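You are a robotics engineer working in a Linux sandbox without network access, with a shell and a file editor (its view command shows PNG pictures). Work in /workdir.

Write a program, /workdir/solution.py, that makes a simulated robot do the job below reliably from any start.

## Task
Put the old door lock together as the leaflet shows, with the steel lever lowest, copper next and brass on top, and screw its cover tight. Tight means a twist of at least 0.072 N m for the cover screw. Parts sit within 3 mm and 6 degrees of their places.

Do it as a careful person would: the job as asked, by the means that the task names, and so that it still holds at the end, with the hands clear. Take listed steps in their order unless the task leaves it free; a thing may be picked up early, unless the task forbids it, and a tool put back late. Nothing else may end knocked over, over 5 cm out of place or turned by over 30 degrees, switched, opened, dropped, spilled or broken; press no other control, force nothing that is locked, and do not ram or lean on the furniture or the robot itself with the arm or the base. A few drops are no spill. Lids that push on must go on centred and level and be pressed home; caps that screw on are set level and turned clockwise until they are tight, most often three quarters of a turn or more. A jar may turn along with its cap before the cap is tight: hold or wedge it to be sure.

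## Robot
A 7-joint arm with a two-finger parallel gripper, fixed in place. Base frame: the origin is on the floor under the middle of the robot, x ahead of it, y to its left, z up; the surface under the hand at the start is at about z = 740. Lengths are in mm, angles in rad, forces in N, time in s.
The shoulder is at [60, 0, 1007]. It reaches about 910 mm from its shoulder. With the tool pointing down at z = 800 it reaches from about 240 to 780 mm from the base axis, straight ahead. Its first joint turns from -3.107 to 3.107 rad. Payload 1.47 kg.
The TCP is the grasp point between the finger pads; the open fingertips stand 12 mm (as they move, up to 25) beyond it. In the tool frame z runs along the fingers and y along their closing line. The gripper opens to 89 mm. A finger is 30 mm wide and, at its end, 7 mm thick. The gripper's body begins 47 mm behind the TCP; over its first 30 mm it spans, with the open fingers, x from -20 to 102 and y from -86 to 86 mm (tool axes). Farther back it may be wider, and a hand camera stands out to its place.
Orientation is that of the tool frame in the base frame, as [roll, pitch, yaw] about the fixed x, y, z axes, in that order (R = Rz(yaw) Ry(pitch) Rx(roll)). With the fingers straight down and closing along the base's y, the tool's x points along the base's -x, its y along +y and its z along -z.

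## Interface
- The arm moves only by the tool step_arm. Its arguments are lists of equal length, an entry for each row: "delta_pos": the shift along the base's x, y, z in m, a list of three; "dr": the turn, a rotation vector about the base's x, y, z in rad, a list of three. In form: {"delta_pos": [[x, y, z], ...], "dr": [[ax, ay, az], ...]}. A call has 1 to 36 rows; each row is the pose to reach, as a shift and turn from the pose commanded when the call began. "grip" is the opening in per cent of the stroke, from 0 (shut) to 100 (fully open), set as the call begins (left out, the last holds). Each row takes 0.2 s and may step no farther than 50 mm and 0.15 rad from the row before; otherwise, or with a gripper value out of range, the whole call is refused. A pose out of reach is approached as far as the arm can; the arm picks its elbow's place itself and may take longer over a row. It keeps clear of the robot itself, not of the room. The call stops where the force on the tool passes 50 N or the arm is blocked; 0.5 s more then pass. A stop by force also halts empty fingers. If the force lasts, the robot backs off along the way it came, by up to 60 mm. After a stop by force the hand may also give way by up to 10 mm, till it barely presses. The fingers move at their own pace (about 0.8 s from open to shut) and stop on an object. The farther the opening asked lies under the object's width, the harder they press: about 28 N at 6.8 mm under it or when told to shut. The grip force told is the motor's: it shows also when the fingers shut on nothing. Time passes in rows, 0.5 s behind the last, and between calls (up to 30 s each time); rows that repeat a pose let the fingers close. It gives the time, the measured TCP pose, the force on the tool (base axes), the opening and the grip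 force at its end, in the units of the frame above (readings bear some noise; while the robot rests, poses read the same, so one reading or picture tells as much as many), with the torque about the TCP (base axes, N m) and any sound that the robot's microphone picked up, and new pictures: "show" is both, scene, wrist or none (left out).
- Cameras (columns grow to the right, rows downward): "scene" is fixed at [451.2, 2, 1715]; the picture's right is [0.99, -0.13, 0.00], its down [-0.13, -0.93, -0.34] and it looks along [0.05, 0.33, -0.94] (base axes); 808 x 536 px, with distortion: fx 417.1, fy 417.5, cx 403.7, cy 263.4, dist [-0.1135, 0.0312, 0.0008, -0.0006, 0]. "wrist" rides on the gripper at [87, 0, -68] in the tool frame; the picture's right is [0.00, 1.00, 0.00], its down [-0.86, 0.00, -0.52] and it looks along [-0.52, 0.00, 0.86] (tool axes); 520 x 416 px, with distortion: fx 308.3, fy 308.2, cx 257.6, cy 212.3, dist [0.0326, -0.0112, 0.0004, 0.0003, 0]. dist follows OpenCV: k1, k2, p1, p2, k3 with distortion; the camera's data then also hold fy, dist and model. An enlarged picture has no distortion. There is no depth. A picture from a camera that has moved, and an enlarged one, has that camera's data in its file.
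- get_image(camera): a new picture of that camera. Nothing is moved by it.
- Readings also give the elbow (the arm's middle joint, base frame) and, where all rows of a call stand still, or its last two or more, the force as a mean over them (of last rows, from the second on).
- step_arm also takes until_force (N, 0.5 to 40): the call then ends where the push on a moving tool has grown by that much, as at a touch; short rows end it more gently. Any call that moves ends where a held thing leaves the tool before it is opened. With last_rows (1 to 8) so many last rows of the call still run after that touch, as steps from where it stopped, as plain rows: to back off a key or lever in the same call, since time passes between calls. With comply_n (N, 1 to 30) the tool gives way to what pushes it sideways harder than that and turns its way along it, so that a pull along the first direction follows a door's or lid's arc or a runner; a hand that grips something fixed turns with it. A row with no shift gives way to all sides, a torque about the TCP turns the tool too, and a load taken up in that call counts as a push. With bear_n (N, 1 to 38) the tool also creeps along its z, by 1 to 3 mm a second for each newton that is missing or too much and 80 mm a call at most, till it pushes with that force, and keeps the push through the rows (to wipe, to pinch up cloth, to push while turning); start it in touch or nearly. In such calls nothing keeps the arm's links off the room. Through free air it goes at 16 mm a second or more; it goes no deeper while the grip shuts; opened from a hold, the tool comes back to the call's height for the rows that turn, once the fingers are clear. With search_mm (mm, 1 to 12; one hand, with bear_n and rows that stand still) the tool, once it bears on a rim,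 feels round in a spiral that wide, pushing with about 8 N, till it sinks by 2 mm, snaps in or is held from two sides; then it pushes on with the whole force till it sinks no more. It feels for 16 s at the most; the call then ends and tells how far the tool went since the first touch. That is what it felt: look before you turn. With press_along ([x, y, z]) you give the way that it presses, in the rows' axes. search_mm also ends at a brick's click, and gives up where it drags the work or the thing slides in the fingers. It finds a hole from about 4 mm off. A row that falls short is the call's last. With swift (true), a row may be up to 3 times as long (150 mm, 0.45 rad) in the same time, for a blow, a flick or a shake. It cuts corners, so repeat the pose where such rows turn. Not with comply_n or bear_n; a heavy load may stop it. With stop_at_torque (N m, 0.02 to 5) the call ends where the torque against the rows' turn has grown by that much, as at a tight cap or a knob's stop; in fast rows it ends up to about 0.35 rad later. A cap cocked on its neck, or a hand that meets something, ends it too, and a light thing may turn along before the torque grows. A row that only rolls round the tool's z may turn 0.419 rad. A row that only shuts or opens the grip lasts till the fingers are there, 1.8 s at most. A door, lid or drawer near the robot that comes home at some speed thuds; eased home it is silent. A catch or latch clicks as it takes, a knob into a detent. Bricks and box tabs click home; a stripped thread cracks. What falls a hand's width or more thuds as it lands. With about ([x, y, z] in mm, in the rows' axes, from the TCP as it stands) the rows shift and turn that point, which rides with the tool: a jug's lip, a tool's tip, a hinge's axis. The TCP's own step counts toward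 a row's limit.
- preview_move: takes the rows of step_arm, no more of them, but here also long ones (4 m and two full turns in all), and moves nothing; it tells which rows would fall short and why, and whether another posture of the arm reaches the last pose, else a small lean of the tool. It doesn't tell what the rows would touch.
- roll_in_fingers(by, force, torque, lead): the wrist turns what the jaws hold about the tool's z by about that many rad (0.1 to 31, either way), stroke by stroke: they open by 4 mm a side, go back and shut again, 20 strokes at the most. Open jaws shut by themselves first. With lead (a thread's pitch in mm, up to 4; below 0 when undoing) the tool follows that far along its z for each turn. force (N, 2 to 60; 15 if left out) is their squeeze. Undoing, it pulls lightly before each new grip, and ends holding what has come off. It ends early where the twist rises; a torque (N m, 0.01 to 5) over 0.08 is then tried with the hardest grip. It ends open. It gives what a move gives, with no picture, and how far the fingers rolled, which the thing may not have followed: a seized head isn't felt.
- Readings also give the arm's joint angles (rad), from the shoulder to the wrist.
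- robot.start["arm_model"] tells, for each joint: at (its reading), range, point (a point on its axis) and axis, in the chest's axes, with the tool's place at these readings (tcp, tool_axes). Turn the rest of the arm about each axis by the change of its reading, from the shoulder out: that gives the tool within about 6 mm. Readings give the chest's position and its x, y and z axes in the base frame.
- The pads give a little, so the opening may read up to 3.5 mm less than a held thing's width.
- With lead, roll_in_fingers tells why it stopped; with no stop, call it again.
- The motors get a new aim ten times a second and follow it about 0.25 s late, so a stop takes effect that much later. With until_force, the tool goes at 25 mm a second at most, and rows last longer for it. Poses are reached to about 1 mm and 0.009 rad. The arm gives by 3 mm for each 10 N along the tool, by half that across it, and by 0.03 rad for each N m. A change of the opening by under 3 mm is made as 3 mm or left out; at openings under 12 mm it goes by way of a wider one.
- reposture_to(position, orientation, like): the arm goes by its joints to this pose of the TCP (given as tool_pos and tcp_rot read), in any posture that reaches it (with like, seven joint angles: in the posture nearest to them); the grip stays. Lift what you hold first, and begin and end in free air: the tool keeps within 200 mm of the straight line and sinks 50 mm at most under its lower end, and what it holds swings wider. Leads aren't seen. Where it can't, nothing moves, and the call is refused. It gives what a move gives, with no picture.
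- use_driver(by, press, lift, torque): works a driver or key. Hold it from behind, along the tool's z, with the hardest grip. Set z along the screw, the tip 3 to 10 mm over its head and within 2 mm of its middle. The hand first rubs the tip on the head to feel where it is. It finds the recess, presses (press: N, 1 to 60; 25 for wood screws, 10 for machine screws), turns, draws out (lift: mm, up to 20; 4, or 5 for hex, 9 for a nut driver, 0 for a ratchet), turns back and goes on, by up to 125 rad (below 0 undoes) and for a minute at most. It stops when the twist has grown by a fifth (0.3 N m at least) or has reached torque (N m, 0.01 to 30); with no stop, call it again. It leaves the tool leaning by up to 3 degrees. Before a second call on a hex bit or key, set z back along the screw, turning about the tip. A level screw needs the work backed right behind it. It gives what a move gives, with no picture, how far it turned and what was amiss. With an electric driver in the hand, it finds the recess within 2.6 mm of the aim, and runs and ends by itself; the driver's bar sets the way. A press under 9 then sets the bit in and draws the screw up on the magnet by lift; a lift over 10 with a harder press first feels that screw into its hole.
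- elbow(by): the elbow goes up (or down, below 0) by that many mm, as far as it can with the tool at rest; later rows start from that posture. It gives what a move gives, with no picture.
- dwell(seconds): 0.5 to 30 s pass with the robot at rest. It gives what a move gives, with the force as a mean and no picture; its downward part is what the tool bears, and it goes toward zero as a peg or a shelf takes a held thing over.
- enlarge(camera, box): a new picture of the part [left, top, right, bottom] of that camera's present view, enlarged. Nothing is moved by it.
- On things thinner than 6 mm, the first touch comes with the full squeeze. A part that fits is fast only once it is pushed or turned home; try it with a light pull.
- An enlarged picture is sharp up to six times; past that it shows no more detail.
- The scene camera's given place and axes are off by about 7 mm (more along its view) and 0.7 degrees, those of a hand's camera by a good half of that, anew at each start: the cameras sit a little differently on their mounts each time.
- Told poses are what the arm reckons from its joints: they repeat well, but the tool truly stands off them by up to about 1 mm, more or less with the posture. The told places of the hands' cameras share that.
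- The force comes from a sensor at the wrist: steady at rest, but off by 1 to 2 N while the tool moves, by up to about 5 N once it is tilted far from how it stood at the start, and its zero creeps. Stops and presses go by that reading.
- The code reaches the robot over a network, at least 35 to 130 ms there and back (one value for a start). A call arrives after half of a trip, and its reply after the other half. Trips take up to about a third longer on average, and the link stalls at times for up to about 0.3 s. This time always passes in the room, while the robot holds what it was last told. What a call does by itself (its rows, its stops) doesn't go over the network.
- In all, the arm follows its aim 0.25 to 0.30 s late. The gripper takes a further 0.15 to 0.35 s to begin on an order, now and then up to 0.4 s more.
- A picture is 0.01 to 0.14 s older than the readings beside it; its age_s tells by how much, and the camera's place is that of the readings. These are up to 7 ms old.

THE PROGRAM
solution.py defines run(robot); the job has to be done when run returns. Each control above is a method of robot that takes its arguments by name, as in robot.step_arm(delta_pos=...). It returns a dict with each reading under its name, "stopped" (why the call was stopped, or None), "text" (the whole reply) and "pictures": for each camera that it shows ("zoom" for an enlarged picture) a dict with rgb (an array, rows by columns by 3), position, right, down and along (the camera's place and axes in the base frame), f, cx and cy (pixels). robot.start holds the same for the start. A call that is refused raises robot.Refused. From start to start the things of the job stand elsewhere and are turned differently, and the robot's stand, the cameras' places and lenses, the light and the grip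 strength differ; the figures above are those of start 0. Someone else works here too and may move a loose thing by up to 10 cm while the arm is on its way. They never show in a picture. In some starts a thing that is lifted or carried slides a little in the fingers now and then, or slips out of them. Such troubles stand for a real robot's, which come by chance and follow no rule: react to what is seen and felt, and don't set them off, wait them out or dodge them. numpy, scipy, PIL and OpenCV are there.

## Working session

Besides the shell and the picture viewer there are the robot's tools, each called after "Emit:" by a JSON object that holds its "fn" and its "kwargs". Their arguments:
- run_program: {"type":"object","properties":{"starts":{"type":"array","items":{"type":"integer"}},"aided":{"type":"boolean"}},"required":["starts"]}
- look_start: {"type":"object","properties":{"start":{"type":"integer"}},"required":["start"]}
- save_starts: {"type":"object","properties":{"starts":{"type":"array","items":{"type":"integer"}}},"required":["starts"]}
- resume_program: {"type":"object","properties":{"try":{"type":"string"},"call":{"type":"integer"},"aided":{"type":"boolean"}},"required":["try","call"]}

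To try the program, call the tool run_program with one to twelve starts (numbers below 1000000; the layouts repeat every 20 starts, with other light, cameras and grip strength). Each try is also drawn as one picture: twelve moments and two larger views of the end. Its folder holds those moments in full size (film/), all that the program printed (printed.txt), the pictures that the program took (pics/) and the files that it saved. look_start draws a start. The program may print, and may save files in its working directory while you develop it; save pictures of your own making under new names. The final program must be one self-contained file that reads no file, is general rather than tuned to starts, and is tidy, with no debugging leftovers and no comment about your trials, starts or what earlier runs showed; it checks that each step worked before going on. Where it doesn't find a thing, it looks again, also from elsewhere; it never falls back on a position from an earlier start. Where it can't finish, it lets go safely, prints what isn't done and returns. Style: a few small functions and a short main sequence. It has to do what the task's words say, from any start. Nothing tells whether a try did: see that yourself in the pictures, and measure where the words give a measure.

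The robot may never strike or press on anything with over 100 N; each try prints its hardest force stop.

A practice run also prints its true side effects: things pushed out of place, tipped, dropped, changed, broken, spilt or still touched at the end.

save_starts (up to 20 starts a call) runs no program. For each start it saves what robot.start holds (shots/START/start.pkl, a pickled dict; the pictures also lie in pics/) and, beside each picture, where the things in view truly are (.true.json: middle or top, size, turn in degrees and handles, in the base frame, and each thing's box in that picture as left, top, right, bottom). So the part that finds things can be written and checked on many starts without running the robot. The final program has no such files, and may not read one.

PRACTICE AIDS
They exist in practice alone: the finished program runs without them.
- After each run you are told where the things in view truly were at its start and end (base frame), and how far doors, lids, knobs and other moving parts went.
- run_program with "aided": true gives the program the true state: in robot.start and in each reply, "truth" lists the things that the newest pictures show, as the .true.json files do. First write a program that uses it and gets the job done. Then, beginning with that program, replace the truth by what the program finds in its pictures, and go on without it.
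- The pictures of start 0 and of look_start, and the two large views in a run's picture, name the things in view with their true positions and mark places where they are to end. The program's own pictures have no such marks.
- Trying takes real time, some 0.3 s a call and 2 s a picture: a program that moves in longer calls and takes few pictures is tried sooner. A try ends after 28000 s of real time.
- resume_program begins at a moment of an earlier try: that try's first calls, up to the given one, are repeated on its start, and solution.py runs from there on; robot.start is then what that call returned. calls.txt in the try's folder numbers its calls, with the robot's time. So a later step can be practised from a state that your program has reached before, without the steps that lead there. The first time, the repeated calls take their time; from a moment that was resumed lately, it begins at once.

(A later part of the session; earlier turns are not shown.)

```bash
cd /workdir; cat src/d_job.py
```

```text
# ---------------------------------------------------------------- the things on the bench

PLAY = 9      # how much wider than a thing the fingers open where there is room
DETOUR = 100  # the cost of first laying a thing elsewhere, against 1 for each degree that the hand leans
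GRAB = 250    # the same by a hold in which it may turn
LEANS = np.arange(-66, 67, 3)
LEANING = [DOWN @ pose(0, 0, 0, 0, lean, 0) for lean in LEANS]

# A way to take a thing: a turn that leaves it as it is, the tool's pose in its frame, its width between the pads,
# the play on top of that, whether it can be worked with, and how far under that width the pads may shut.
Hold = namedtuple('Hold', 'turn tool width play works give', defaults=[False, 3.5])


@dataclass
class Grip:
    """How a thing is held for work."""
    tips: tuple     # where on the thing the fingertips go
    heading: float  # the camera's side, in the thing's frame
    width: float
    pitches: tuple = (0,)
    rolls: tuple = (0,)

    def tool(self, pitch, roll):
        """The tool's pose in the thing's frame; a leaning hand stands higher, for its fingers' corners."""
        lift = np.abs(np.sin(np.radians([pitch, roll]))) @ [15, self.width / 2 + 11]
        return (hand_pose(self.tips + lift * UP, self.heading) @ pose(0, 0, 0, roll, 0, 0)
                @ pose(0, 0, 0, 0, pitch, 0) @ pose(0, 0, -fingertips(self.width)))


@dataclass
class Pinch:
    """Two faces by which a thing can be lifted and turned over, however it lies."""
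    middle: tuple
    axis: np.ndarray
    width: float
    sink: float  # how far the fingers reach down past the middle
    cost: float = 0
    give: float = 3.5

    def tool(self, up, side, pitch):
        """The tool's pose in the thing's frame, for the direction that is up in that frame."""
        frame, corner = pose(*self.middle), 1 if pitch >= 0 else -1
        across = side * unit(np.cross(up, self.axis))
        frame[:3, :3] = np.c_[across, side * self.axis, np.cross(across, side * self.axis)]
        past = np.clip(15 - abs(pitch) / 3, 0, 25 * self.sink / max(abs(pitch), 1))
        return (frame @ pose(-corner * past, 0, self.sink, 0, pitch, 0)
                @ pose(15 * corner, 0, -fingertips(self.width)))


@dataclass(eq=False)
class Thing:
    name: str
    shape: Shape
    grip: Grip = None
    base: 'Thing' = None     # what it goes into
    seat: tuple = None       # its place there
    hover: float = 20        # the height over its seat from which it is let down
    slack: float = 2.5       # the height over its seat at which it may be let go
    symmetry: int = 1
    pinches: list = ()
    sides: list = (pose(),)  # how it can lie on a flat top, the best way first
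    level: float = 0         # the height over the bench at which it is first looked for
    in_rack: tuple = None
    blurred: Shape = None    # how it looks in a coarse picture, if that differs
    pose: np.ndarray = None
    home: np.ndarray = None  # where it was first taken
    last_seen: tuple = (0, 0)
    failed: list = field(default_factory=list)  # the tool's poses that did not get hold of it

    def points(self):
        return self.shape.at(self.pose)

    def turns(self):
        """The turns about its z that leave it as it is."""
        return [spin(k * 360 / self.symmetry) for k in range(self.symmetry)]

    def resting(self):
        return [self.shape.centred(T) for T in self.sides]

    def sits(self, place, shift=2.5, turn=5):
        off = norm(apply(self.pose, self.shape.middle) - apply(place, self.shape.middle))
        return off < shift and any(norm(turn_of(inv(place) @ self.pose @ S)) < turn for S in self.turns())

    def grips(self):
        """The holds to work with, each after its cost."""
        grip = self.grip
        return [(abs(pitch - grip.pitches[0]) + abs(roll) + 10 * (PLAY - play),
                 Hold(turn, grip.tool(pitch, roll), grip.width, play, True))
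                for turn, pitch, roll, play in product(self.turns(), grip.pitches, grip.rolls, (PLAY, 5))]

    def bites(self, frame):
        """How pads turned as a frame can shut on it, well within their edges: the cost, their tool's pose and width."""
        own = apply(inv(frame), self.shape.points)
        for shift, depth in product(range(-48, 49, 6), np.arange(own[:, 2].max(), own[:, 2].min() + 2, -1.5)):
            within = np.minimum(15 - abs(own[:, 0] - shift), depth - own[:, 2])
            part, within = own[within > 0], within[within > 0]
            if len(part) > 9 and 2 < (width := np.ptp(part[:, 1])) < STROKE - 6:
                middle = part[:, 1].min() + width / 2
                left, right = (side * (part[:, 1] - middle) > width / 2 - 0.4 for side in (-1, 1))
                overlap = min(within[left].max(), within[right].max())
                if overlap > 1 and (skew := cdist(part[left, ::2], part[right, ::2]).min() / width) < 0.6:
                    tool = frame @ pose(shift, middle, depth - fingertips(width))
                    if not self.shape.holds(apply(tool, swept(width))).any():
                        yield 150 / overlap + 400 * skew ** 2 + abs(shift) + width / 2, tool, width

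    def release(self, tool, width):
        """The best way to lay it on the origin from a hold: the cost, where it is let go and where it then lies."""
        shape, boxes = self.shape, hand_boxes(width + 5)
        poses = np.array(LEANING) @ inv(tool)
        ups = poses[:, 2, :3]
        rests = shape.settled(ups)
        falls = np.maximum((ups @ shape.hull.T).min(1) + poses[:, 2, 3] - [deepest(T, boxes) for T in LEANING], 0)
        off = np.min([[angle_between(rests, (side @ turn)[2, :3]) for side in self.sides] for turn in self.turns()], 0)
        wrong = np.interp(off[:2].min(0) if self.in_rack else off[0], [20, 90, 180], [0, 330, 440])
        wrong = maximum_filter1d(wrong + 250 * bool(self.in_rack) + 1000 * (off.min(0) > 25), 9)
        costs = wrong + 1.4 * angle_between(ups, rests) + 5 * falls + 0.3 * abs(LEANS)
        k = costs.argmin()
        loose = spin(-bearing(shape.toppled(poses[k])[:3, 0])) @ poses[k]
        rest = shape.toppled(loose) if wrong[k] else self.resting()[0]
        return costs[k], raised(shape.set_down(loose), falls[k]), rest


def rolled(shape, *angles):
    """How a shape comes to rest when it is rolled about its x."""
    return [shape.toppled(pose(0, 0, 0, angle, 0, 0)) for angle in angles]


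def tipped(shape, *angles):
    """How a shape comes to rest when it is turned about its z and tipped over."""
    return [shape.toppled(pose(0, 0, 0, 0, 90, 0) @ spin(angle)) for angle in angles]


def across(height, angles, *measures):
    """Pinches across the z axis of a thing."""
    return [Pinch((0, 0, height), spin(angle)[:3, 1], *measures) for angle in angles]


def lever(case, name, belly, gate, height):
    shape, waist = lever_shape(belly, gate), 6 - belly / 2
    return Thing(f'{name} lever', shape, Grip((-25, waist, -1.5), 180, 12 + belly),
                 case, (*PIVOT_AT, height), hover=23 - height, slack=2, level=14, sides=rolled(shape, 0, 180),
                 pinches=[Pinch((-56, 0, 1.5), Y, 24, 3), Pinch((-25, waist, 1.5), Y, 12 + belly, 3),
                          Pinch((-3, 0, 1.5), Y, 23, 3), Pinch((-30, 0, 1.5), X, 80, 3)])


def lock_parts(case):
    """The parts in the leaflet's order."""
    hub = Thing('hub', HUB, Grip((0, 2, 5), 90, 22, range(0, 21, 5)), case, (*HUB_AT, 0), hover=22, symmetry=2,
                sides=rolled(HUB, 0, 180) + tipped(HUB, 0, 27, -27),
                pinches=[Pinch((0, 0, 9.4), X, 22, 8), Pinch((0, 0, 9.4), UP, 18.8, 8),
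                         Pinch((0, 0, 9.8), Y, 39, 10, 30), *across(9.8, (27, -27), 37.5, 10, 120, 17)])
    dead_bolt = Thing('dead bolt', DEAD_BOLT, Grip((3, 0, -1), 180, 20), case, (-20.5, -16, 0), hover=24,
                      sides=rolled(DEAD_BOLT, 0, 180, 90, -90),
                      pinches=[Pinch((-46, 0, 7), Y, 25.7, 6), Pinch((-46, 0, 7), UP, 14.3, 8),
                               Pinch((-48.5, 0, 10.5), X, 33.9, 3), Pinch((-10, 0, 1.5), Y, 20, 3),
                               Pinch((48, 0, 1.5), Y, 20, 3, 80)])
    latch = Thing('latch bolt', LATCH, Grip((11, 0, 2), 180, 6), case, (-46.5, 30, 0), hover=24, slack=8.5,
                  sides=rolled(LATCH, 0, 180, 90, -90),
                  pinches=[Pinch((-19, 0, 7), Y, 18, 6), Pinch((-19, 0, 7), UP, 14.5, 7), Pinch((12, 0, 4), Y, 6, 3),
                           *(Pinch((39.2, y, z), X, 5.5, 3.5) for y, z in ((8, 6), (-8, 6), (0, 12)))])
    cover = Thing('cover', COVER, Grip((0, -4.5, 5), 180, 7), case, (0, 0, 16.5), hover=13,
                  pinches=[Pinch((0, -4.5, 9), Y, 7, 4)])
    return [
        hub, dead_bolt, latch, lever(case, 'steel', 13.6, 6.9, 3), lever(case, 'copper', 14.7, 7.7, 6),
        lever(case, 'brass', 16, 8.4, 9), cover,
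        Thing('screw', SCREW, Grip((0, 0, 13), 150, 8.6), cover, (*SCREW_AT, -8), hover=18, symmetry=8,
              in_rack=(-80, 0, 16), blurred=SCREW_CORE, sides=tipped(SCREW, 0) + rolled(SCREW, 0, 180),
              pinches=across(18, range(0, 180, 45), 8.6, 4) + across(7, range(0, 180, 45), 5, 2.5)),
        Thing('rose', ROSE, Grip((0, 6, -1), 90, 46, range(0, 21, 5)), cover, (*HUB_AT, 3.2), symmetry=12,
              sides=rolled(ROSE, 0, 180), pinches=[Pinch((0, 0, 4), Y, 46, 5)]),
        Thing('key', KEY, Grip((0, 0, 48), 180, 4), cover, (*KEY_AT, -16), hover=26,
              in_rack=(-15, 0, 4), sides=tipped(KEY, -90, 90, 0, 180),
              pinches=[Pinch((0, 0, 55), X, 28, 2.5), Pinch((0, 0, 55), Y, 4, 10), *across(35, (0, 90), 6, 3.5)]),
        Thing('knob', KNOB, Grip((0, 0, 50), 90, 50.4), cover, (*HUB_AT, -13.3), hover=35, symmetry=4,
              in_rack=(65, 0, 4), sides=tipped(KNOB, 0, 22, 45, 68) + rolled(KNOB, 180),
              pinches=across(59, range(0, 180, 15), 50.4, 14) + across(36, (0, 45), 17.8, 6))]


def metal(picture, T):
    """What a lever at T is made of, by its colour."""
    face = np.mgrid[-36:-8:2, -8:9:2, 3:4].reshape(3, -1).T
    red, green, blue = np.median(picture.sample(picture.rgb, apply(T, face))[0], axis=0) + 1
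    return 'steel' if blue > 0.6 * red else 'brass' if green > 0.6 * red else 'copper'


def best(fits):
    return max(fits, key=lambda found: found[1])


def cheapest(options, extra):
    """The best of (cost, option) pairs, with an extra cost that is worked out only where it may matter."""
    least, chosen = np.inf, None
    for cost, option in sorted(options, key=lambda pair: pair[0]):
        if cost < least and (cost := cost + extra(option)) < least:
            least, chosen = cost, option
    return least, chosen


# ---------------------------------------------------------------- finding and carrying them

SPOTS = (-210, 130), (-210, -70), (0, -140), (240, -90), (240, 130), (20, 90)  # looked at, about the case
OVERVIEW = 300  # the camera's height over them
COARSE = 65     # the least margin about a fallen thing in a picture; enlarged more, a thread hides its screw's edges
ATTEMPTS = 12
BENCH = range(-280, 281, 20), range(-140, 181, 20)  # where, about the case, things may be laid
FALLEN = ((0,), (14,), (28,), (42,), (18, 0, 18, 0), (18, 0, -18, 0), (24, 0, 34, 0), (24, 0, -34, 0),
          (20, 28, 0, 0), (20, -28, 0, 0))  # the levels and tilts at which a lost thing is looked for


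class Bench:
    def __init__(self, robot):
        self.hand, self.table, self.load, self.held = Hand(robot), 740, None, None
        self.case, self.leaflet = Thing('case', CASE), Thing('leaflet', LEAFLET)
        self.rack, self.tray, self.rails = Thing('rack', RACK), Thing('tray', TRAY), Thing('rails', RAILS)
        self.driver = Thing('screwdriver', DRIVER, Grip((148, 0, -13), 180, 32, (60, 55), (0, 8, -8)),
                            sides=[pose(0, 0, 7.5, 0, -2.7, 0)], pinches=[Pinch((150, 0, 0), Y, 32, 10)])
        self.parts = lock_parts(self.case)
        self.screw, self.twist = next(part for part in self.parts if part.shape is SCREW), 0
        self.todo, self.distances = list(self.parts), cycle((250, 220, 280))
        self.earlier, self.news = [], []
        self.things = [self.case, self.leaflet, self.rack, self.tray, self.rails, self.driver, *self.parts]

    def known(self, but):
        return [thing for thing in self.things if thing.pose is not None and thing is not but]

    def others(self, but):
        return [(thing.shape, thing.pose) for thing in self.known(but)]

    def obstacles(self, but):
        points = np.concatenate([thing.points() for thing in self.known(but)])
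        return points[points[:, 2] > self.table + 2]

    def solid(self, points, but):
        """Which of the points lie in the bench or in the things on it."""
        inside = [shape.holds(apply(inv(T), points)) for shape, T in self.others(but)]
        return np.any([points[..., 2] < self.table, *inside], axis=0)

    def sight(self, thing, T, sigma, pictures=None, **options):
        """Where a thing expected at T is seen, past the others, and how well it fits."""
        pictures = pictures or [self.hand.look(thing.shape.at(T), 3 + 2 * max(sigma[:3]))]
        blurred = thing.blurred and pictures[0].f < 5 * norm((pictures[0].camera - T)[:3, 3])
        return locate(pictures, thing.blurred if blurred else thing.shape, T, sigma, self.others(thing), **options)

    def travel(self, goal):
        """Up, across and down, no higher than the hand and its load need to clear all that is known."""
        hand, points = self.hand, self.obstacles(self.load)
        bodies = [(np.eye(4), hand_boxes(hand.width))]
        if self.load:
            bodies.append((self.held, [self.load.shape.bounds]))

        def way_at(height, pace):
            return [raised(T, max(0, *(height - bottom(T @ body, boxes) for body, boxes in bodies)))
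                    for T in [hand.pose] + path(hand.pose, goal, pace)]
        for height in self.table + np.arange(45, 300, 10):
            if not any(clash(T @ body, boxes, points, 5) for T in way_at(height, 12) for body, boxes in bodies):
                break
        way = way_at(height, 30)
        hand.run_along(path(hand.pose, way[0], 15) + way + path(way[-1], goal, 15))

    def find_case(self):
        """Looks down at the bench, first ahead and then to the sides, until the case shows."""
        hand, side = self.hand, bearing(self.hand.pose[:3, 3])
        for aside in 0, 35, -35, 70, -70, 15, -15, 105, -105:
            spot = spin(side + aside) @ pose(560, 0, self.table + FLOOR)
            T = hand.viewpoint(spot[:3, 3], 420)
            if aside == 0:
                hand.reposture(T)
            hand.go(T)
            picture, sigma = hand.look([spot[:3, 3]]), np.array([80, 100, 0.1, 0.1, 0.1, 1e3])
            score, x = guesses(picture, CASE, spot, spot, sigma, (), 1)[0][0]
            if score > 0.1:
                T = spot @ pose(*x)
                close = [hand.look(CASE.at(T), 25)]
                T, fit = best(self.sight(self.case, raised(T, z) @ spin(turn), [4, 4, 3, 0.3, 0.3, 1.5], close)
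< truncated lines 277-526 >
...s(pitch) + slant + laying
                holds += [(cost + 10 * (PLAY - play), Hold(turn, tool, width, play, False, pinch.give))
                          for play in (PLAY, 5)]
        return holds

    def grabs(self, thing, T):
        """Holds from all sides on a thing that lies cramped at T, where the pads' way is free, each after its cost."""
        holds, middle = [], apply(T, thing.shape.middle)
        for heading, roll, pitch in product(range(0, 360, 10), range(-24, 25, 12), (0, 15, -15)):
            bites = list(thing.bites(inv(T) @ hand_pose(middle, heading) @ pose(0, 0, 0, roll, pitch, 0)))
            if bites:
                blocked = self.solid(np.array([apply(T @ tool, swept(width)) for _, tool, width in bites]), thing)
                free = sorted(compress(bites, ~blocked.any(1)), key=lambda bite: bite[0])
                holds += [(GRAB + abs(roll) + abs(pitch) + cost + thing.release(tool, width)[0],
                           Hold(pose(), tool, width, 6, False, width - 2)) for cost, tool, width in free[:2]]
        return holds

    def choose(self, thing, T, holds, points):
        """The plainest of the holds on a thing at T, clear of the points and unlike those that failed; and its cost."""
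        def extra(hold):
            tool = T @ hold.turn @ hold.tool
            again = sum(norm((B - tool)[:3, 3]) + norm(turn_of(inv(B) @ tool)) < 15 for B in thing.failed)
            return 300 * again + self.hindrance(tool, hold.width + hold.play, points)
        return cheapest(holds, extra)

    def plan(self, thing):
        T, points, holds = thing.pose, self.obstacles(thing), thing.grips()
        if self.choose(thing, T, holds, points)[0] > DETOUR:
            holds += self.detours(thing, T, points)
        if self.choose(thing, T, holds, points)[0] > GRAB + 50:
            holds += self.grabs(thing, T)
        _, hold = self.choose(thing, T, holds, points)
        if hold is None:
            self.lose(thing)
            raise Trouble('it is out of reach')
        return hold

    def pick(self, thing):
        """Takes the thing up and returns how it is held."""
        hand = self.hand
        if thing.pose is None:
            self.search(thing)
        if hand.wound():
            self.unwind()
        hold = self.plan(thing)
        T = thing.pose = thing.pose @ hold.turn
        closing, boxes = (T @ hold.tool)[:3, 1], hand_boxes(hold.width + hold.play)
        up = unit(UP - closing * closing[2])
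        clear = thing.points()[:, 2].max() - bottom(T @ hold.tool, boxes)
        while clash(pose(*up * (clear + 7)) @ T @ hold.tool, boxes, self.obstacles(thing), 2):
            clear += 3
        thing.failed.append(T @ hold.tool)
        hand.grip(hold.width + hold.play)
        self.travel(pose(*up * (clear + 31)) @ T @ hold.tool)
        for doubt in 3, 1:
            tip = doubt * ('lever' in thing.name)
            close = [hand.look(thing.shape.at(T), 3 + 2 * doubt if hold.works else COARSE)]
            T, fit = self.sight(thing, T, [doubt, doubt, 0.5 + tip / 3, tip, tip + 0.2, doubt], close)
            if fit < (0.4 if hold.works else 0.3):
                self.lose(thing)
                raise Trouble('it was no longer where it had been seen')
            hand.go(pose(*up * (clear + 7)) @ T @ hold.tool, pace=5, until_force=6)
        down = hand.lower(T @ hold.tool, beyond=0 if hold.works else 3, up=up) < 3.5
        if down:
            hand.grip(0)
        if not down or not -hold.give < hand.width - hold.width < 3.5:
            self.lose(thing)
            raise Trouble('the fingers did not shut on it' if down else 'something was in the way of the fingers')
        self.lift(thing, T, hold)
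        return hold

    def lift(self, thing, T, hold):
        """Lifts the thing that is gripped at T, gently, and lets go of it if it is caught."""
        hand, gripped = self.hand, self.hand.pose
        self.load, self.held, thing.pose = thing, inv(gripped) @ T, T
        if thing.home is None:
            thing.home = T
        lifted = hand.rise(40, until_force=15)
        if not lifted and hand.holds():
            hand.lower(gripped)
            self.let_go()
            self.lose(thing)
            raise Trouble('it is caught on something')
        if lifted or hold.works:
            thing.failed.clear()
        self.measure()

    def measure(self, *more):
        """Measures how the load sits in the fingers, in a new picture and any more; returns the new one."""
        hand, thing = self.hand, self.load
        if hand.width < 1.5:
            raise Trouble('it is not in the fingers')
        frame = hand.pose @ pose(0, 0, fingertips(hand.width) - 3)
        pictures = [hand.look(thing.shape.at(hand.pose @ self.held), 10), *more]

        def near(T, sigma=(1, 0.8, 0.5, 0.7, 1.2, 1.2)):
            return self.sight(thing, T, sigma, pictures, frame=frame)
        T, fit = near(hand.pose @ self.held)
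        for _ in range(3):
            slid = best(near(near(T, sigma)[0]) for sigma in ([4, 1, 4, 1, 6, 2], [2, 3, 3, 6, 2, 2]))
            if slid[1] < 1.12 * fit:
                break
            T, fit = slid
        if fit > 0.35:
            self.held = inv(hand.pose) @ T
        thing.pose = hand.pose @ self.held
        return pictures[0]

    def aim(self, base):
        """Measures the load and what it goes into from one place, so that the camera's errors cancel."""
        picture = self.hand.look(base.points(), 12)
        T, fit = self.sight(base, base.pose, [0.7, 0.7, 0.4, 0.1, 0.1, 0.3], [picture, self.measure(picture)])
        return T if fit > 0.35 else base.pose

    def put(self, base, seat, slack):
        """Lets the load down into its seat on the base, feeling for the way in where it is stopped, and lets go."""
        hand, thing = self.hand, self.load
        self.travel(raised(base.pose @ seat, thing.hover) @ inv(self.held))
        for _ in range(3):
            place = self.aim(base) @ seat
            goal = place @ inv(self.held)
            hand.settle(raised(goal, thing.hover - 3))
            if hand.lower(goal, beyond=3) > slack:
                hand.follow([hand.pose] * 10, bear_n=5, search_mm=2, press_along=(-UP).tolist())
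            if (hand.pose - goal)[2, 3] < slack:
                self.let_go()
                return place
            hand.go(raised(goal, thing.hover), pace=8)
        raise Trouble('it does not go in')

    def let_go(self):
        """Opens the fingers a little and draws them up."""
        if self.load:
            self.load.pose, self.load = self.hand.pose @ self.held, None
        self.hand.grip(self.hand.width + 5)
        self.hand.rise(35)

    def check(self, thing, place, **tolerances):
        """Makes sure that the thing is seen in its place, if need be from elsewhere."""
        for doubt in 1, 3:
            T, fit = self.sight(thing, place, doubt * np.array([1, 1, 1, 1, 1, 2]))
            thing.pose = T if fit > 0.35 else thing.pose
            if fit > 0.35 and thing.sits(place, **tolerances):
                return
            self.travel(self.hand.viewpoint(apply(place, thing.shape.middle), 220))
        raise Trouble('it is not seen in its place')

    def free_place(self, loose, rest):
        """A place near the load's home with room to let it go, to let it lie and to take it anew."""
        thing, points, others = self.load, self.obstacles(self.load), self.others(self.load)
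        holds = thing.grips() if rest[2, 2] > 0.9 else self.detours(thing, rest, points)
        least = min((cost for cost, _ in holds), default=0)
        holds = [(cost - least, hold) for cost, hold in holds if cost < least + 45]

        def crowding(place):
            T = place @ rest
            cost = self.hindrance(place @ loose @ inv(self.held), self.hand.width + 5, points)
            cost += 100 * np.log1p(clash(T, [thing.shape.bounds], points, 10) + sum(
                clash(at, [other.bounds], apply(T, thing.shape.hull), 10) for other, at in others))
            return cost + (min(self.choose(thing, T, holds, points)[0], 300) if cost < 200 else 300)

        def straying(shift, turn):
            return 0.5 * shift + 0.4 * turn + 500 * (thing is self.driver and (shift > 35 or turn > 20))
        home, heading = apply(thing.home, thing.shape.middle)[:2], bearing(thing.home[:3, 0])
        spots = [home, *(apply(self.case.pose, (x, y, 0))[:2] for x, y in product(*BENCH))]
        places = [(straying(norm(spot - home), abs(turn)), pose(*spot, self.table, 0, 0, heading + turn))
                  for spot in spots for turn in range(-180, 180, 20)]
        return cheapest(places, crowding)[1]

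    def lay(self):
        """Lays the load into its hole, or on the bench and as upright as the hand can turn it; returns where."""
        hand, thing = self.hand, self.load
        cost, loose, rest = thing.release(inv(self.held), hand.width)
        stowing, base, seat = self.stowing(thing, inv(self.held), hand.width, self.obstacles(thing))
        if stowing < cost:
            thing.pose = self.put(base, seat, slack=5.5)
            return thing.pose
        place = self.free_place(loose, rest)
        goal = place @ loose @ inv(self.held)
        self.travel(raised(goal, 15))
        hand.lower(goal, beyond=4)
        self.let_go()
        thing.pose = place @ rest
        if angle_between(loose[2, :3], UP) > 15:
            self.lose(thing)
        return place @ rest

    def recover(self):
        """After a mishap: lays back what the hand still holds, and draws it clear."""
        hand, thing = self.hand, self.load
        if thing and hand.holds():
            with suppress(Trouble):
                if hand.wound():
                    self.unwind()
                return self.lay()
            if hand.holds():
                hand.lower(raised(hand.pose, self.table + 20 - hand.pose[2, 3]))
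        self.let_go()
        if thing:
            self.lose(thing)

    def unwind(self):
        """Brings the arm high over the case and into its plain posture."""
        T = self.hand.viewpoint(self.case.pose[:3, 3], 450)
        with suppress(Trouble):
            self.travel(T)
        if self.hand.pose[2, 3] > self.table + 280:
            self.hand.reposture(T)

    def take(self, thing):
        """Takes the thing in its working grip; one that lies badly for that is first turned over or laid elsewhere."""
        for _ in range(4):
            if self.pick(thing).works:
                return
            self.lay()
        raise Trouble('it does not come to lie so that it can be taken')

    def persist(self, step, *things):
        """Does a step, and after a mishap does it anew."""
        name = things[0].name if things else 'look over the bench'
        for attempt in range(ATTEMPTS):
            try:
                if attempt:
                    self.unwind()
                return step(self, *things)
            except (Trouble, self.hand.robot.Refused) as trouble:
                print(f'Mishap with the {name}: {trouble}')
                self.recover()
        raise Trouble(f'too many mishaps with the {name}')


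# ---------------------------------------------------------------- the job

SEATED, PITCH = -12.3, 0.7  # the screw's tip under the cover once its head is down, and its thread
TIGHT = 0.17                # N m; well over the 0.072 asked, for the wrist's sensor is noisy


def fit(bench, part):
    """Puts a part into its seat, unless it was lost and has fallen in."""
    place, missing = part.base.pose @ pose(*part.seat), part.pose is None
    if missing:
        bench.search(part)
    if not (missing and part.sits(place)):
        bench.take(part)
        place = bench.put(part.base, pose(*part.seat), part.slack)
    bench.check(part, place)
    part.pose = part.base.pose @ pose(*part.seat)


def run_down(bench, screw):
    """Turns the screw in with the fingers, in short strokes that keep clear of the cover's rib."""
    hand, cover, stroke = bench.hand, screw.base, 68
    goal = cover.pose @ hand_pose((*SCREW_AT, 3.2 + fingertips(18)), 150 + stroke / 2)
    hand.grip(18)
    bench.travel(raised(goal, 20))
    screw.pose, _ = bench.sight(screw, screw.pose, [0.5, 0.5, 0, 0, 0, 0])
    goal[:2, 3] = screw.pose[:2, 3]
    hand.settle(raised(goal, 12))
    touch = hand.lower(goal, beyond=3)
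    if touch > 3:
        raise Trouble('the fingers do not get down beside it')
    hand.settle(raised(goal, touch + 0.5))
    for _ in range(int(((screw.pose - cover.pose)[2, 3] - SEATED) / PITCH * 360 / stroke)):
        hand.grip(6)
        turned = hand.turn(stroke) and hand.width > 7
        hand.grip(13)
        if not turned or not hand.turn(-stroke):
            break
    hand.rise(20)
    bench.check(screw, cover.pose @ pose(*SCREW_AT, SEATED), shift=1.5, turn=180)


def sweep(bench, screw):
    """Sets the screwdriver on the screw and turns it as far as the arm can; returns the twist that it held."""
    hand, heading = bench.hand, bearing(screw.pose[:3, 3]) + 152

    def over(T):
        return pose(*apply(T, (0, 0, 20))) @ spin(heading - 180) @ pose(0, 0, 0, 0, -90, 0) @ inv(bench.held)

    def twist(angle):
        tip = hand.pose[:3, :3] @ bench.held[:3, 3]
        if not hand.turn(angle, bear_n=8, press_along=(-UP).tolist(), about=tip.tolist()):
            raise Trouble(hand.reply['stopped'])
        return hand.reply['moment'][2] - zero
    bench.travel(raised(over(screw.pose), 16))
    hand.lift_elbow()
    for height in 8, 5:
        goal = over(bench.aim(screw))
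        hand.settle(raised(goal, height))
    zero, held = hand.reply['moment'][2], 0
    hand.lower(goal, beyond=5)
    for _ in range(17):
        if held < TIGHT and twist(6) > TIGHT:
            held = (twist(0) + twist(0)) / 2
    hand.rise(12)
    hand.go(raised(goal, 12))
    return held


def tighten(bench, driver):
    """Tightens the screw with the screwdriver and lays that back."""
    bench.take(driver)
    for _ in range(8):
        if bench.twist < TIGHT:
            bench.twist = sweep(bench, bench.screw)
    if bench.twist < TIGHT:
        raise Trouble('the screw does not get tight')
    bench.check(driver, bench.lay(), shift=25, turn=180)


def run(robot):
    bench = Bench(robot)
    try:
        bench.calibrate(bench.find_case())
        bench.persist(Bench.take_stock)
        for part in bench.parts:
            bench.persist(fit, part)
            if part.shape is COVER:
                bench.persist(Bench.memorise)
            if part is bench.screw:
                bench.persist(run_down, part)
                bench.persist(tighten, bench.driver)
            bench.todo.remove(part)
        print(f'The lock is put together; its screw held {bench.twist:.2f} N m.')
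    except (Trouble, robot.Refused) as trouble:
        print(f'Not done: {", ".join(part.name for part in bench.todo)}; {trouble}')
        bench.recover()
    bench.hand.rise(120)
```

```bash
cd /workdir; sed -n 275,530p src/d_job.py
```

```text
                close = [hand.look(CASE.at(T), 25)]
                T, fit = best(self.sight(self.case, raised(T, z) @ spin(turn), [4, 4, 3, 0.3, 0.3, 1.5], close)
                              for z in (-8, 0, 8) for turn in (0, 180))
                if fit > 0.45:
                    return T
        raise Trouble('the case was not found')

    def calibrate(self, rough):
        """Finds how the camera sits on the hand, from turns of the wrist over the case and a touch of its floor."""
        hand, views = self.hand, []
        side, over = bearing(rough[:3, 0]), apply(rough, (-10, -10, 80))
        for heading, height in (90, 70), (90, 0), (-10, 0), (190, 0):
            hand.go(hand_pose(over + height * UP, side + heading))
            close = [hand.look(CASE.at(rough), 15)]
            T, _ = best(self.sight(self.case, raised(rough, z), [6, 6, 3, 0.5, 0.5, 1], close) for z in range(-8, 9, 4))
            T, fit = self.sight(self.case, T, [1, 1, 1, 0.5, 0.5, 0.5], close)
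            if fit > 0.4:
                views.append((close[0].camera, T))
                rough = raised(rough, (T - rough)[2, 3])
        if len(views) < 3:
            raise Trouble('the case could not be measured')
        marks, sigma = CASE.points[::200], np.r_[5, 5, 5, 0.5, 0.5, 0.5, 10, 10, 10, 0.5, 0.5, 2]

        def misses(x):
            seen = [apply(camera @ pose(*x[:6]) @ inv(camera) @ T, marks) for camera, T in views]
            return np.r_[x / sigma, np.ravel(seen - apply(rough @ pose(*x[6:]), marks))]
        x = least_squares(misses, np.zeros(12)).x
        case = rough @ pose(*x[6:])
        floor = hand_pose(apply(case, (-12, -14, 0)) + fingertips(14) * UP, side + 180)
        hand.grip(14)
        hand.go(raised(floor, 30))
        error = hand.lower(floor, beyond=15)
        hand.rise(40)
        if abs(error) > 12:
            raise Trouble('the floor of the case was not felt where it was seen')
        hand.mount = inv(hand.told_camera) @ pose(0, 0, -error) @ hand.told_camera @ pose(*x[:6])
        self.table = case[2, 3] + error - FLOOR
        self.case.pose = pose(*case[:2, 3], self.table + FLOOR) @ spin(bearing(case[:3, 0]))

    def look_over(self, place, distance, margin=np.inf):
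        """A picture from straight over a place about the case, and that place's frame on the bench."""
        spot = self.case.pose @ pose(*place, -FLOOR)
        if self.hand.wound():
            self.unwind()
        self.travel(self.hand.viewpoint(spot[:3, 3], distance))
        self.hand.grip(STROKE)
        return self.hand.look([spot[:3, 3]], margin), spot

    def find_leaflet(self):
        """The leaflet leans behind the case, where the hand has to keep clear of it."""
        for distance in 420, 500:
            picture, spot = self.look_over((0, 170), distance)
            foot = spot @ pose(0, 35)
            T, fit = self.sight(self.leaflet, foot, [70, 25, 0.1, 0, 0, 7], [picture], frame=foot)
            if fit > 0.3:
                self.leaflet.pose = T
                break

    def shown(self, thing, T, picture):
        """The share of a thing at T that the picture would show, times how likely it is to be there at all.

        A thing that is laid out lies by itself; one that has fallen rests on something, where the bench has changed.
        """
        shape, others = thing.shape, self.others(thing)
        if self.news:
            rests = self.solid(np.array([shape.at(raised(T, -depth)) for depth in (3, 6, 9)]), thing).any()
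            likely = rests * min(1, 0.3 + 0.85 * max(view.sample(news, shape.at(T)).mean() for view, news in self.news))
        else:
            likely = not any(clash(place, [other.bounds], apply(T, [shape.middle]), -3) for other, place in others)
        return likely * len(picture.outline(shape, T, others)) / len(shape.outline(T, picture.camera[:3, 3]))

    def match(self, thing, tries, sigma, pictures):
        """The pose near one of the tries that the pictures bear out best, with what is hidden counting against it."""
        def near(T, sigma):
            T, fit = self.sight(thing, T, sigma, pictures, wary=True)
            if 'lever' in thing.name and len(pictures) == 1 and not thing.name.startswith(metal(*pictures, T)):
                return T, 0.0
            return T, fit * np.mean([self.shown(thing, T, picture) for picture in pictures])
        found = best(near(T, sigma) for T in tries)
        return best([found, near(found[0], np.minimum(sigma, 2))])

    def candidates(self, thing, picture, spot, ways, doubt):
        """Rough poses near a spot, the likeliest first, for a thing that lies in one of some ways, or end for end.

        One picture hardly tells how far off a fallen thing is, so that is tried nearer and farther.
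        """
        rough, sigma, eye = [], np.r_[doubt, 0.1, 0.1, 0.1, 1e3], unit((picture.camera - spot)[:3, 3])
        count, lifts, least = (4, (0, -6, 6, -12, 12, 18), 0.45) if self.news else (8, (0,), 0.65)
        for way in ways:
            for score, x in guesses(picture, thing.shape, spot, spot @ way, sigma, (), count)[0]:
                if score > 0.16:
                    places = [pose(*lift * eye) @ spot @ pose(*x) for lift in lifts]
                    place, shown = best((place, self.shown(thing, place @ way, picture)) for place in places)
                    if shown > least:
                        rough.append((score * shown, [place @ spin(turn) @ way for turn in (0, 180)]))
        return [tries for _, tries in sorted(rough, key=lambda guess: -guess[0])]

    def survey(self, wanted, distance):
        """Looks over the bench until the wanted things are clearly seen where they are laid out."""
        fits = dict.fromkeys(wanted, 0.45)
        for place in SPOTS:
            missing = sorted((thing for thing in fits if fits[thing] < 0.6), key=lambda thing: -thing.shape.radius)
            if not missing:
                break
            picture, spot = self.look_over(place, distance)
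            for thing in missing:
                ways = [raised(thing.resting()[0], level) for level in {thing.level, 0}]
                for tries in self.candidates(thing, picture, spot, ways, (75, 60))[:6]:
                    close = [self.hand.look(thing.shape.at(tries[0]), 15)]
                    T, fit = self.match(thing, tries, [2.5, 2.5, 1, 0.5, 0.5, 3], close)
                    if fit > fits[thing]:
                        thing.pose, fits[thing] = T, fit
                    if fit > 0.6:
                        break

    def memorise(self):
        """Keeps pictures of the bench, against which a thing that falls or is moved will show."""
        self.earlier = [self.look_over(place, OVERVIEW)[0] for place in SPOTS]

    def take_stock(self):
        """Finds the things where they are laid out; the rack has the knob at its end away from the case."""
        rack, wanted = self.rack, [self.tray, self.rack, self.driver, *self.parts]
        self.find_leaflet()
        self.memorise()
        for distance in OVERVIEW, 240, 360:
            self.survey([thing for thing in wanted if thing.pose is None and not thing.in_rack], distance)
            if rack.pose is not None:
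                break
        else:
            raise Trouble('the rack was not found')
        if rack.pose[:3, 0] @ (rack.pose - self.case.pose)[:3, 3] < 0:
            rack.pose = rack.pose @ spin(180)
        self.rails.pose = self.tray.pose
        for part in self.parts:
            if part.in_rack:
                part.pose = rack.pose @ pose(*part.in_rack)

    def lose(self, thing):
        """Notes that a thing is not where it was."""
        thing.pose, thing.last_seen = None, apply(inv(self.case.pose) @ thing.pose, thing.shape.middle)[:2]

    def standing(self, thing):
        """The pose of a thing from the rack, if it is seen to stand or lean there or in its seat."""
        for place in self.rack.pose @ pose(*thing.in_rack), thing.base.pose @ pose(*thing.seat):
            self.travel(raised(place @ thing.grip.tool(0, 0), 50))
            hole, close = place @ pose(0, 0, 15), [self.hand.look(thing.shape.at(place), 10)]
            tries = [hole @ pose(0, 0, 0, *lean, 0) @ pose(0, 0, -15) for lean in product(range(-8, 9, 2), repeat=2)]
            T, fit = best(self.sight(thing, T, [0.4, 0.4, 3, 1.5, 1.5, 3], close, frame=hole) for T in tries)
            if fit > 0.45:
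                return T

    def at_home(self, thing):
        """The pose of a thing that is seen to lie about where it was first taken."""
        if thing.home is not None:
            self.travel(self.hand.viewpoint(apply(thing.home, thing.shape.middle), next(self.distances)))
            close = [self.hand.look(thing.shape.at(thing.home), 20)]
            T, fit = self.match(thing, [thing.home], [4, 4, 1, 0.5, 0.5, 4], close)
            if fit > 0.55:
                return T

    def changes(self, thing):
        """The places about the case where something new shows, with those near the thing's last one first."""
        grid = np.mgrid[-320:341:4, -190:201:4, -6:-5].T[0]
        for place, earlier in zip(SPOTS, self.earlier):
            view, _ = self.look_over(place, OVERVIEW)
            self.news.append((view, view.news(earlier, self.others(thing))))
        seen = np.max([view.sample(news, apply(self.case.pose, grid)) for view, news in self.news], axis=0)
        seen = cv2.GaussianBlur(seen, (0, 0), 1 + thing.shape.radius / 10)
        seen /= 1 + norm(grid[..., :2] - thing.last_seen, axis=2) / 80
        peaks = (seen == cv2.dilate(seen, np.ones((15, 15)))) & (seen > 0.02)
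        return grid[peaks][np.argsort(-seen[peaks])][:4, :2]

    def trace(self, thing, place):
        """The best pose for a thing that may have fallen near a place, and how well it fits."""
        doubt, sides, tries = 8 + thing.shape.radius / 4, thing.resting(), []
        picture, spot = self.look_over(place, next(self.distances), max(COARSE, thing.shape.radius + 2 * doubt))
        for side in sides:
            ways = [pose(0, 0, *level) @ side for level in FALLEN]
            tries += sum(self.candidates(thing, picture, spot, ways, (doubt, doubt))[:1 + 12 // len(sides)], [])
        T, fit = self.match(thing, tries or [spot @ sides[0]], [6, 6, 5, 4, 4, 5], [picture])
        return self.inspect(thing, T, tries) if fit > 0.17 else (T, 0)

    def top_under(self, thing, point):
        """Where the way straight down from a point meets the bench or one of the other things."""
        way = np.linspace([*point[:2], self.table], point, 300)
        return way[max(np.flatnonzero(self.solid(way, thing)), default=0)]

    def inspect(self, thing, T, rivals):
        """A pose near T or its rivals, and its fit, seen from two sides; lying flat unless they show otherwise."""
        middle, pictures, sides = apply(T, thing.shape.middle), [], thing.resting()
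        lengthwise = spin(bearing(T[:3, np.argmax(thing.shape.high - thing.shape.low)]))
        for side in -60, 60:
            self.travel(self.hand.viewpoint(middle + side * lengthwise[:3, 1], 200))
            pictures.append(self.hand.look([middle], max(COARSE, thing.shape.radius + 20)))
        T, _ = self.match(thing, [T, *rivals], [8, 8, 4, 4, 4, 5], pictures)
        tilts = np.array([(0, 0, 0), (0, 7, 0), (0, -7, 0), (0, 14, 0), (0, -14, 0), (10, 0, 0), (-10, 0, 0)])
        for step, turns in (7, 3 * tilts), (7, 2 * tilts), (4, [(0, 0, 0), (0, 0, 180)]), (3.5, tilts):
            now = max(sides, key=lambda side: side[2, :3] @ T[2, :3])
            tries = [raised(T @ inv(now), z) @ pose(0, 0, 0, *turn) @ side
                     for z, turn, side in product((0, -step, step), turns, sides if len(turns) == 2 else [now])]
            T, fit = self.match(thing, tries, [8, 8, 4, 4, 4, 5], pictures)
        spot = pose(*self.top_under(thing, apply(T, thing.shape.middle)))
        flat, flat_fit = self.match(thing, [spot @ side for side in sides], [8, 8, 0.7, 0, 0, 1e3], pictures)
        if thing is self.driver:
            T = T @ pose(0, 0, 0, bearing([T[2, 2], -T[2, 1]]), 0, 0)
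        return flat if flat_fit > 0.85 * fit else T, max(fit, flat_fit)

    def search(self, thing):
        """Looks for a missing thing: where it came from, where the bench has changed, and then all over it."""
        thing.pose, least = self.standing(thing) if thing.in_rack else self.at_home(thing), 0.28
        try:
            for place in self.changes(thing) if thing.pose is None else ():
                T, fit = self.trace(thing, place)
                if fit > least:
                    thing.pose, least = T, fit
                least += 0.04
                if thing.pose is not None and least > 0.52:
                    break
        finally:
            self.news = []
        if thing.pose is None:
            self.survey([thing], next(self.distances))
        if thing.pose is None:
            raise Trouble('it was not found')

    def hindrance(self, T, width, points, top=0):
        """The cost of having the hand at T: for straining its wrist, and for coming near the top or the points."""
        if not self.hand.reaches(T):
            return np.inf
        boxes, outward = hand_boxes(width), 90 - angle_between(T[:3, 2], unit(T[:3, 3] * (X + Y)))
        return (abs(wrist_roll(T)) / 30 + 2 * max(0, outward - 30) + 200 * max(0, self.table + top - deepest(T, boxes))
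                + np.log1p([clash(T, boxes, points, margin) for margin in (0.5, 2, 6)]) @ [400, 30, 10])

    def stowing(self, thing, tool, width, points):
        """The cost of standing a thing from a hold in the rack or else in its seat; that base, and the place on it."""
        options = [(np.inf, None, None)]
        for cost, base, seat, top in (0, self.rack, thing.in_rack, 25), (60, thing.base, thing.seat, FLOOR + 21):
            if thing.in_rack:
                T = base.pose @ pose(*seat) @ tool
                cost += 2 * norm(lean_of(T)) + self.hindrance(raised(T, 2), width + 5, points, top)
                options.append((cost, base, pose(*seat)))
        return min(options, key=lambda option: option[0])

    def detours(self, thing, T, points):
        """The holds that only serve to lift a thing from T, each after a cost that counts how it can then be laid."""
        holds = []
        for pinch, turn, side, pitch in product(thing.pinches, thing.turns(), (1, -1), range(-36, 64, 9)):
            up, width = (T @ turn)[2, :3], pinch.width
            slant, tool = abs(90 - angle_between(up, pinch.axis)), pinch.tool(up, side, pitch)
            if slant < 40 and not clash(tool, hand_boxes(width + 2), thing.shape.points, 0):
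                laying = min(thing.release(tool, width)[0], self.stowing(thing, tool, width, points)[0])
                cost = DETOUR + pinch.cost + abs(pitch) + slant + laying
                holds += [(cost + 10 * (PLAY - play), Hold(turn, tool, width, play, False, pinch.give))
                          for play in (PLAY, 5)]
        return holds
```

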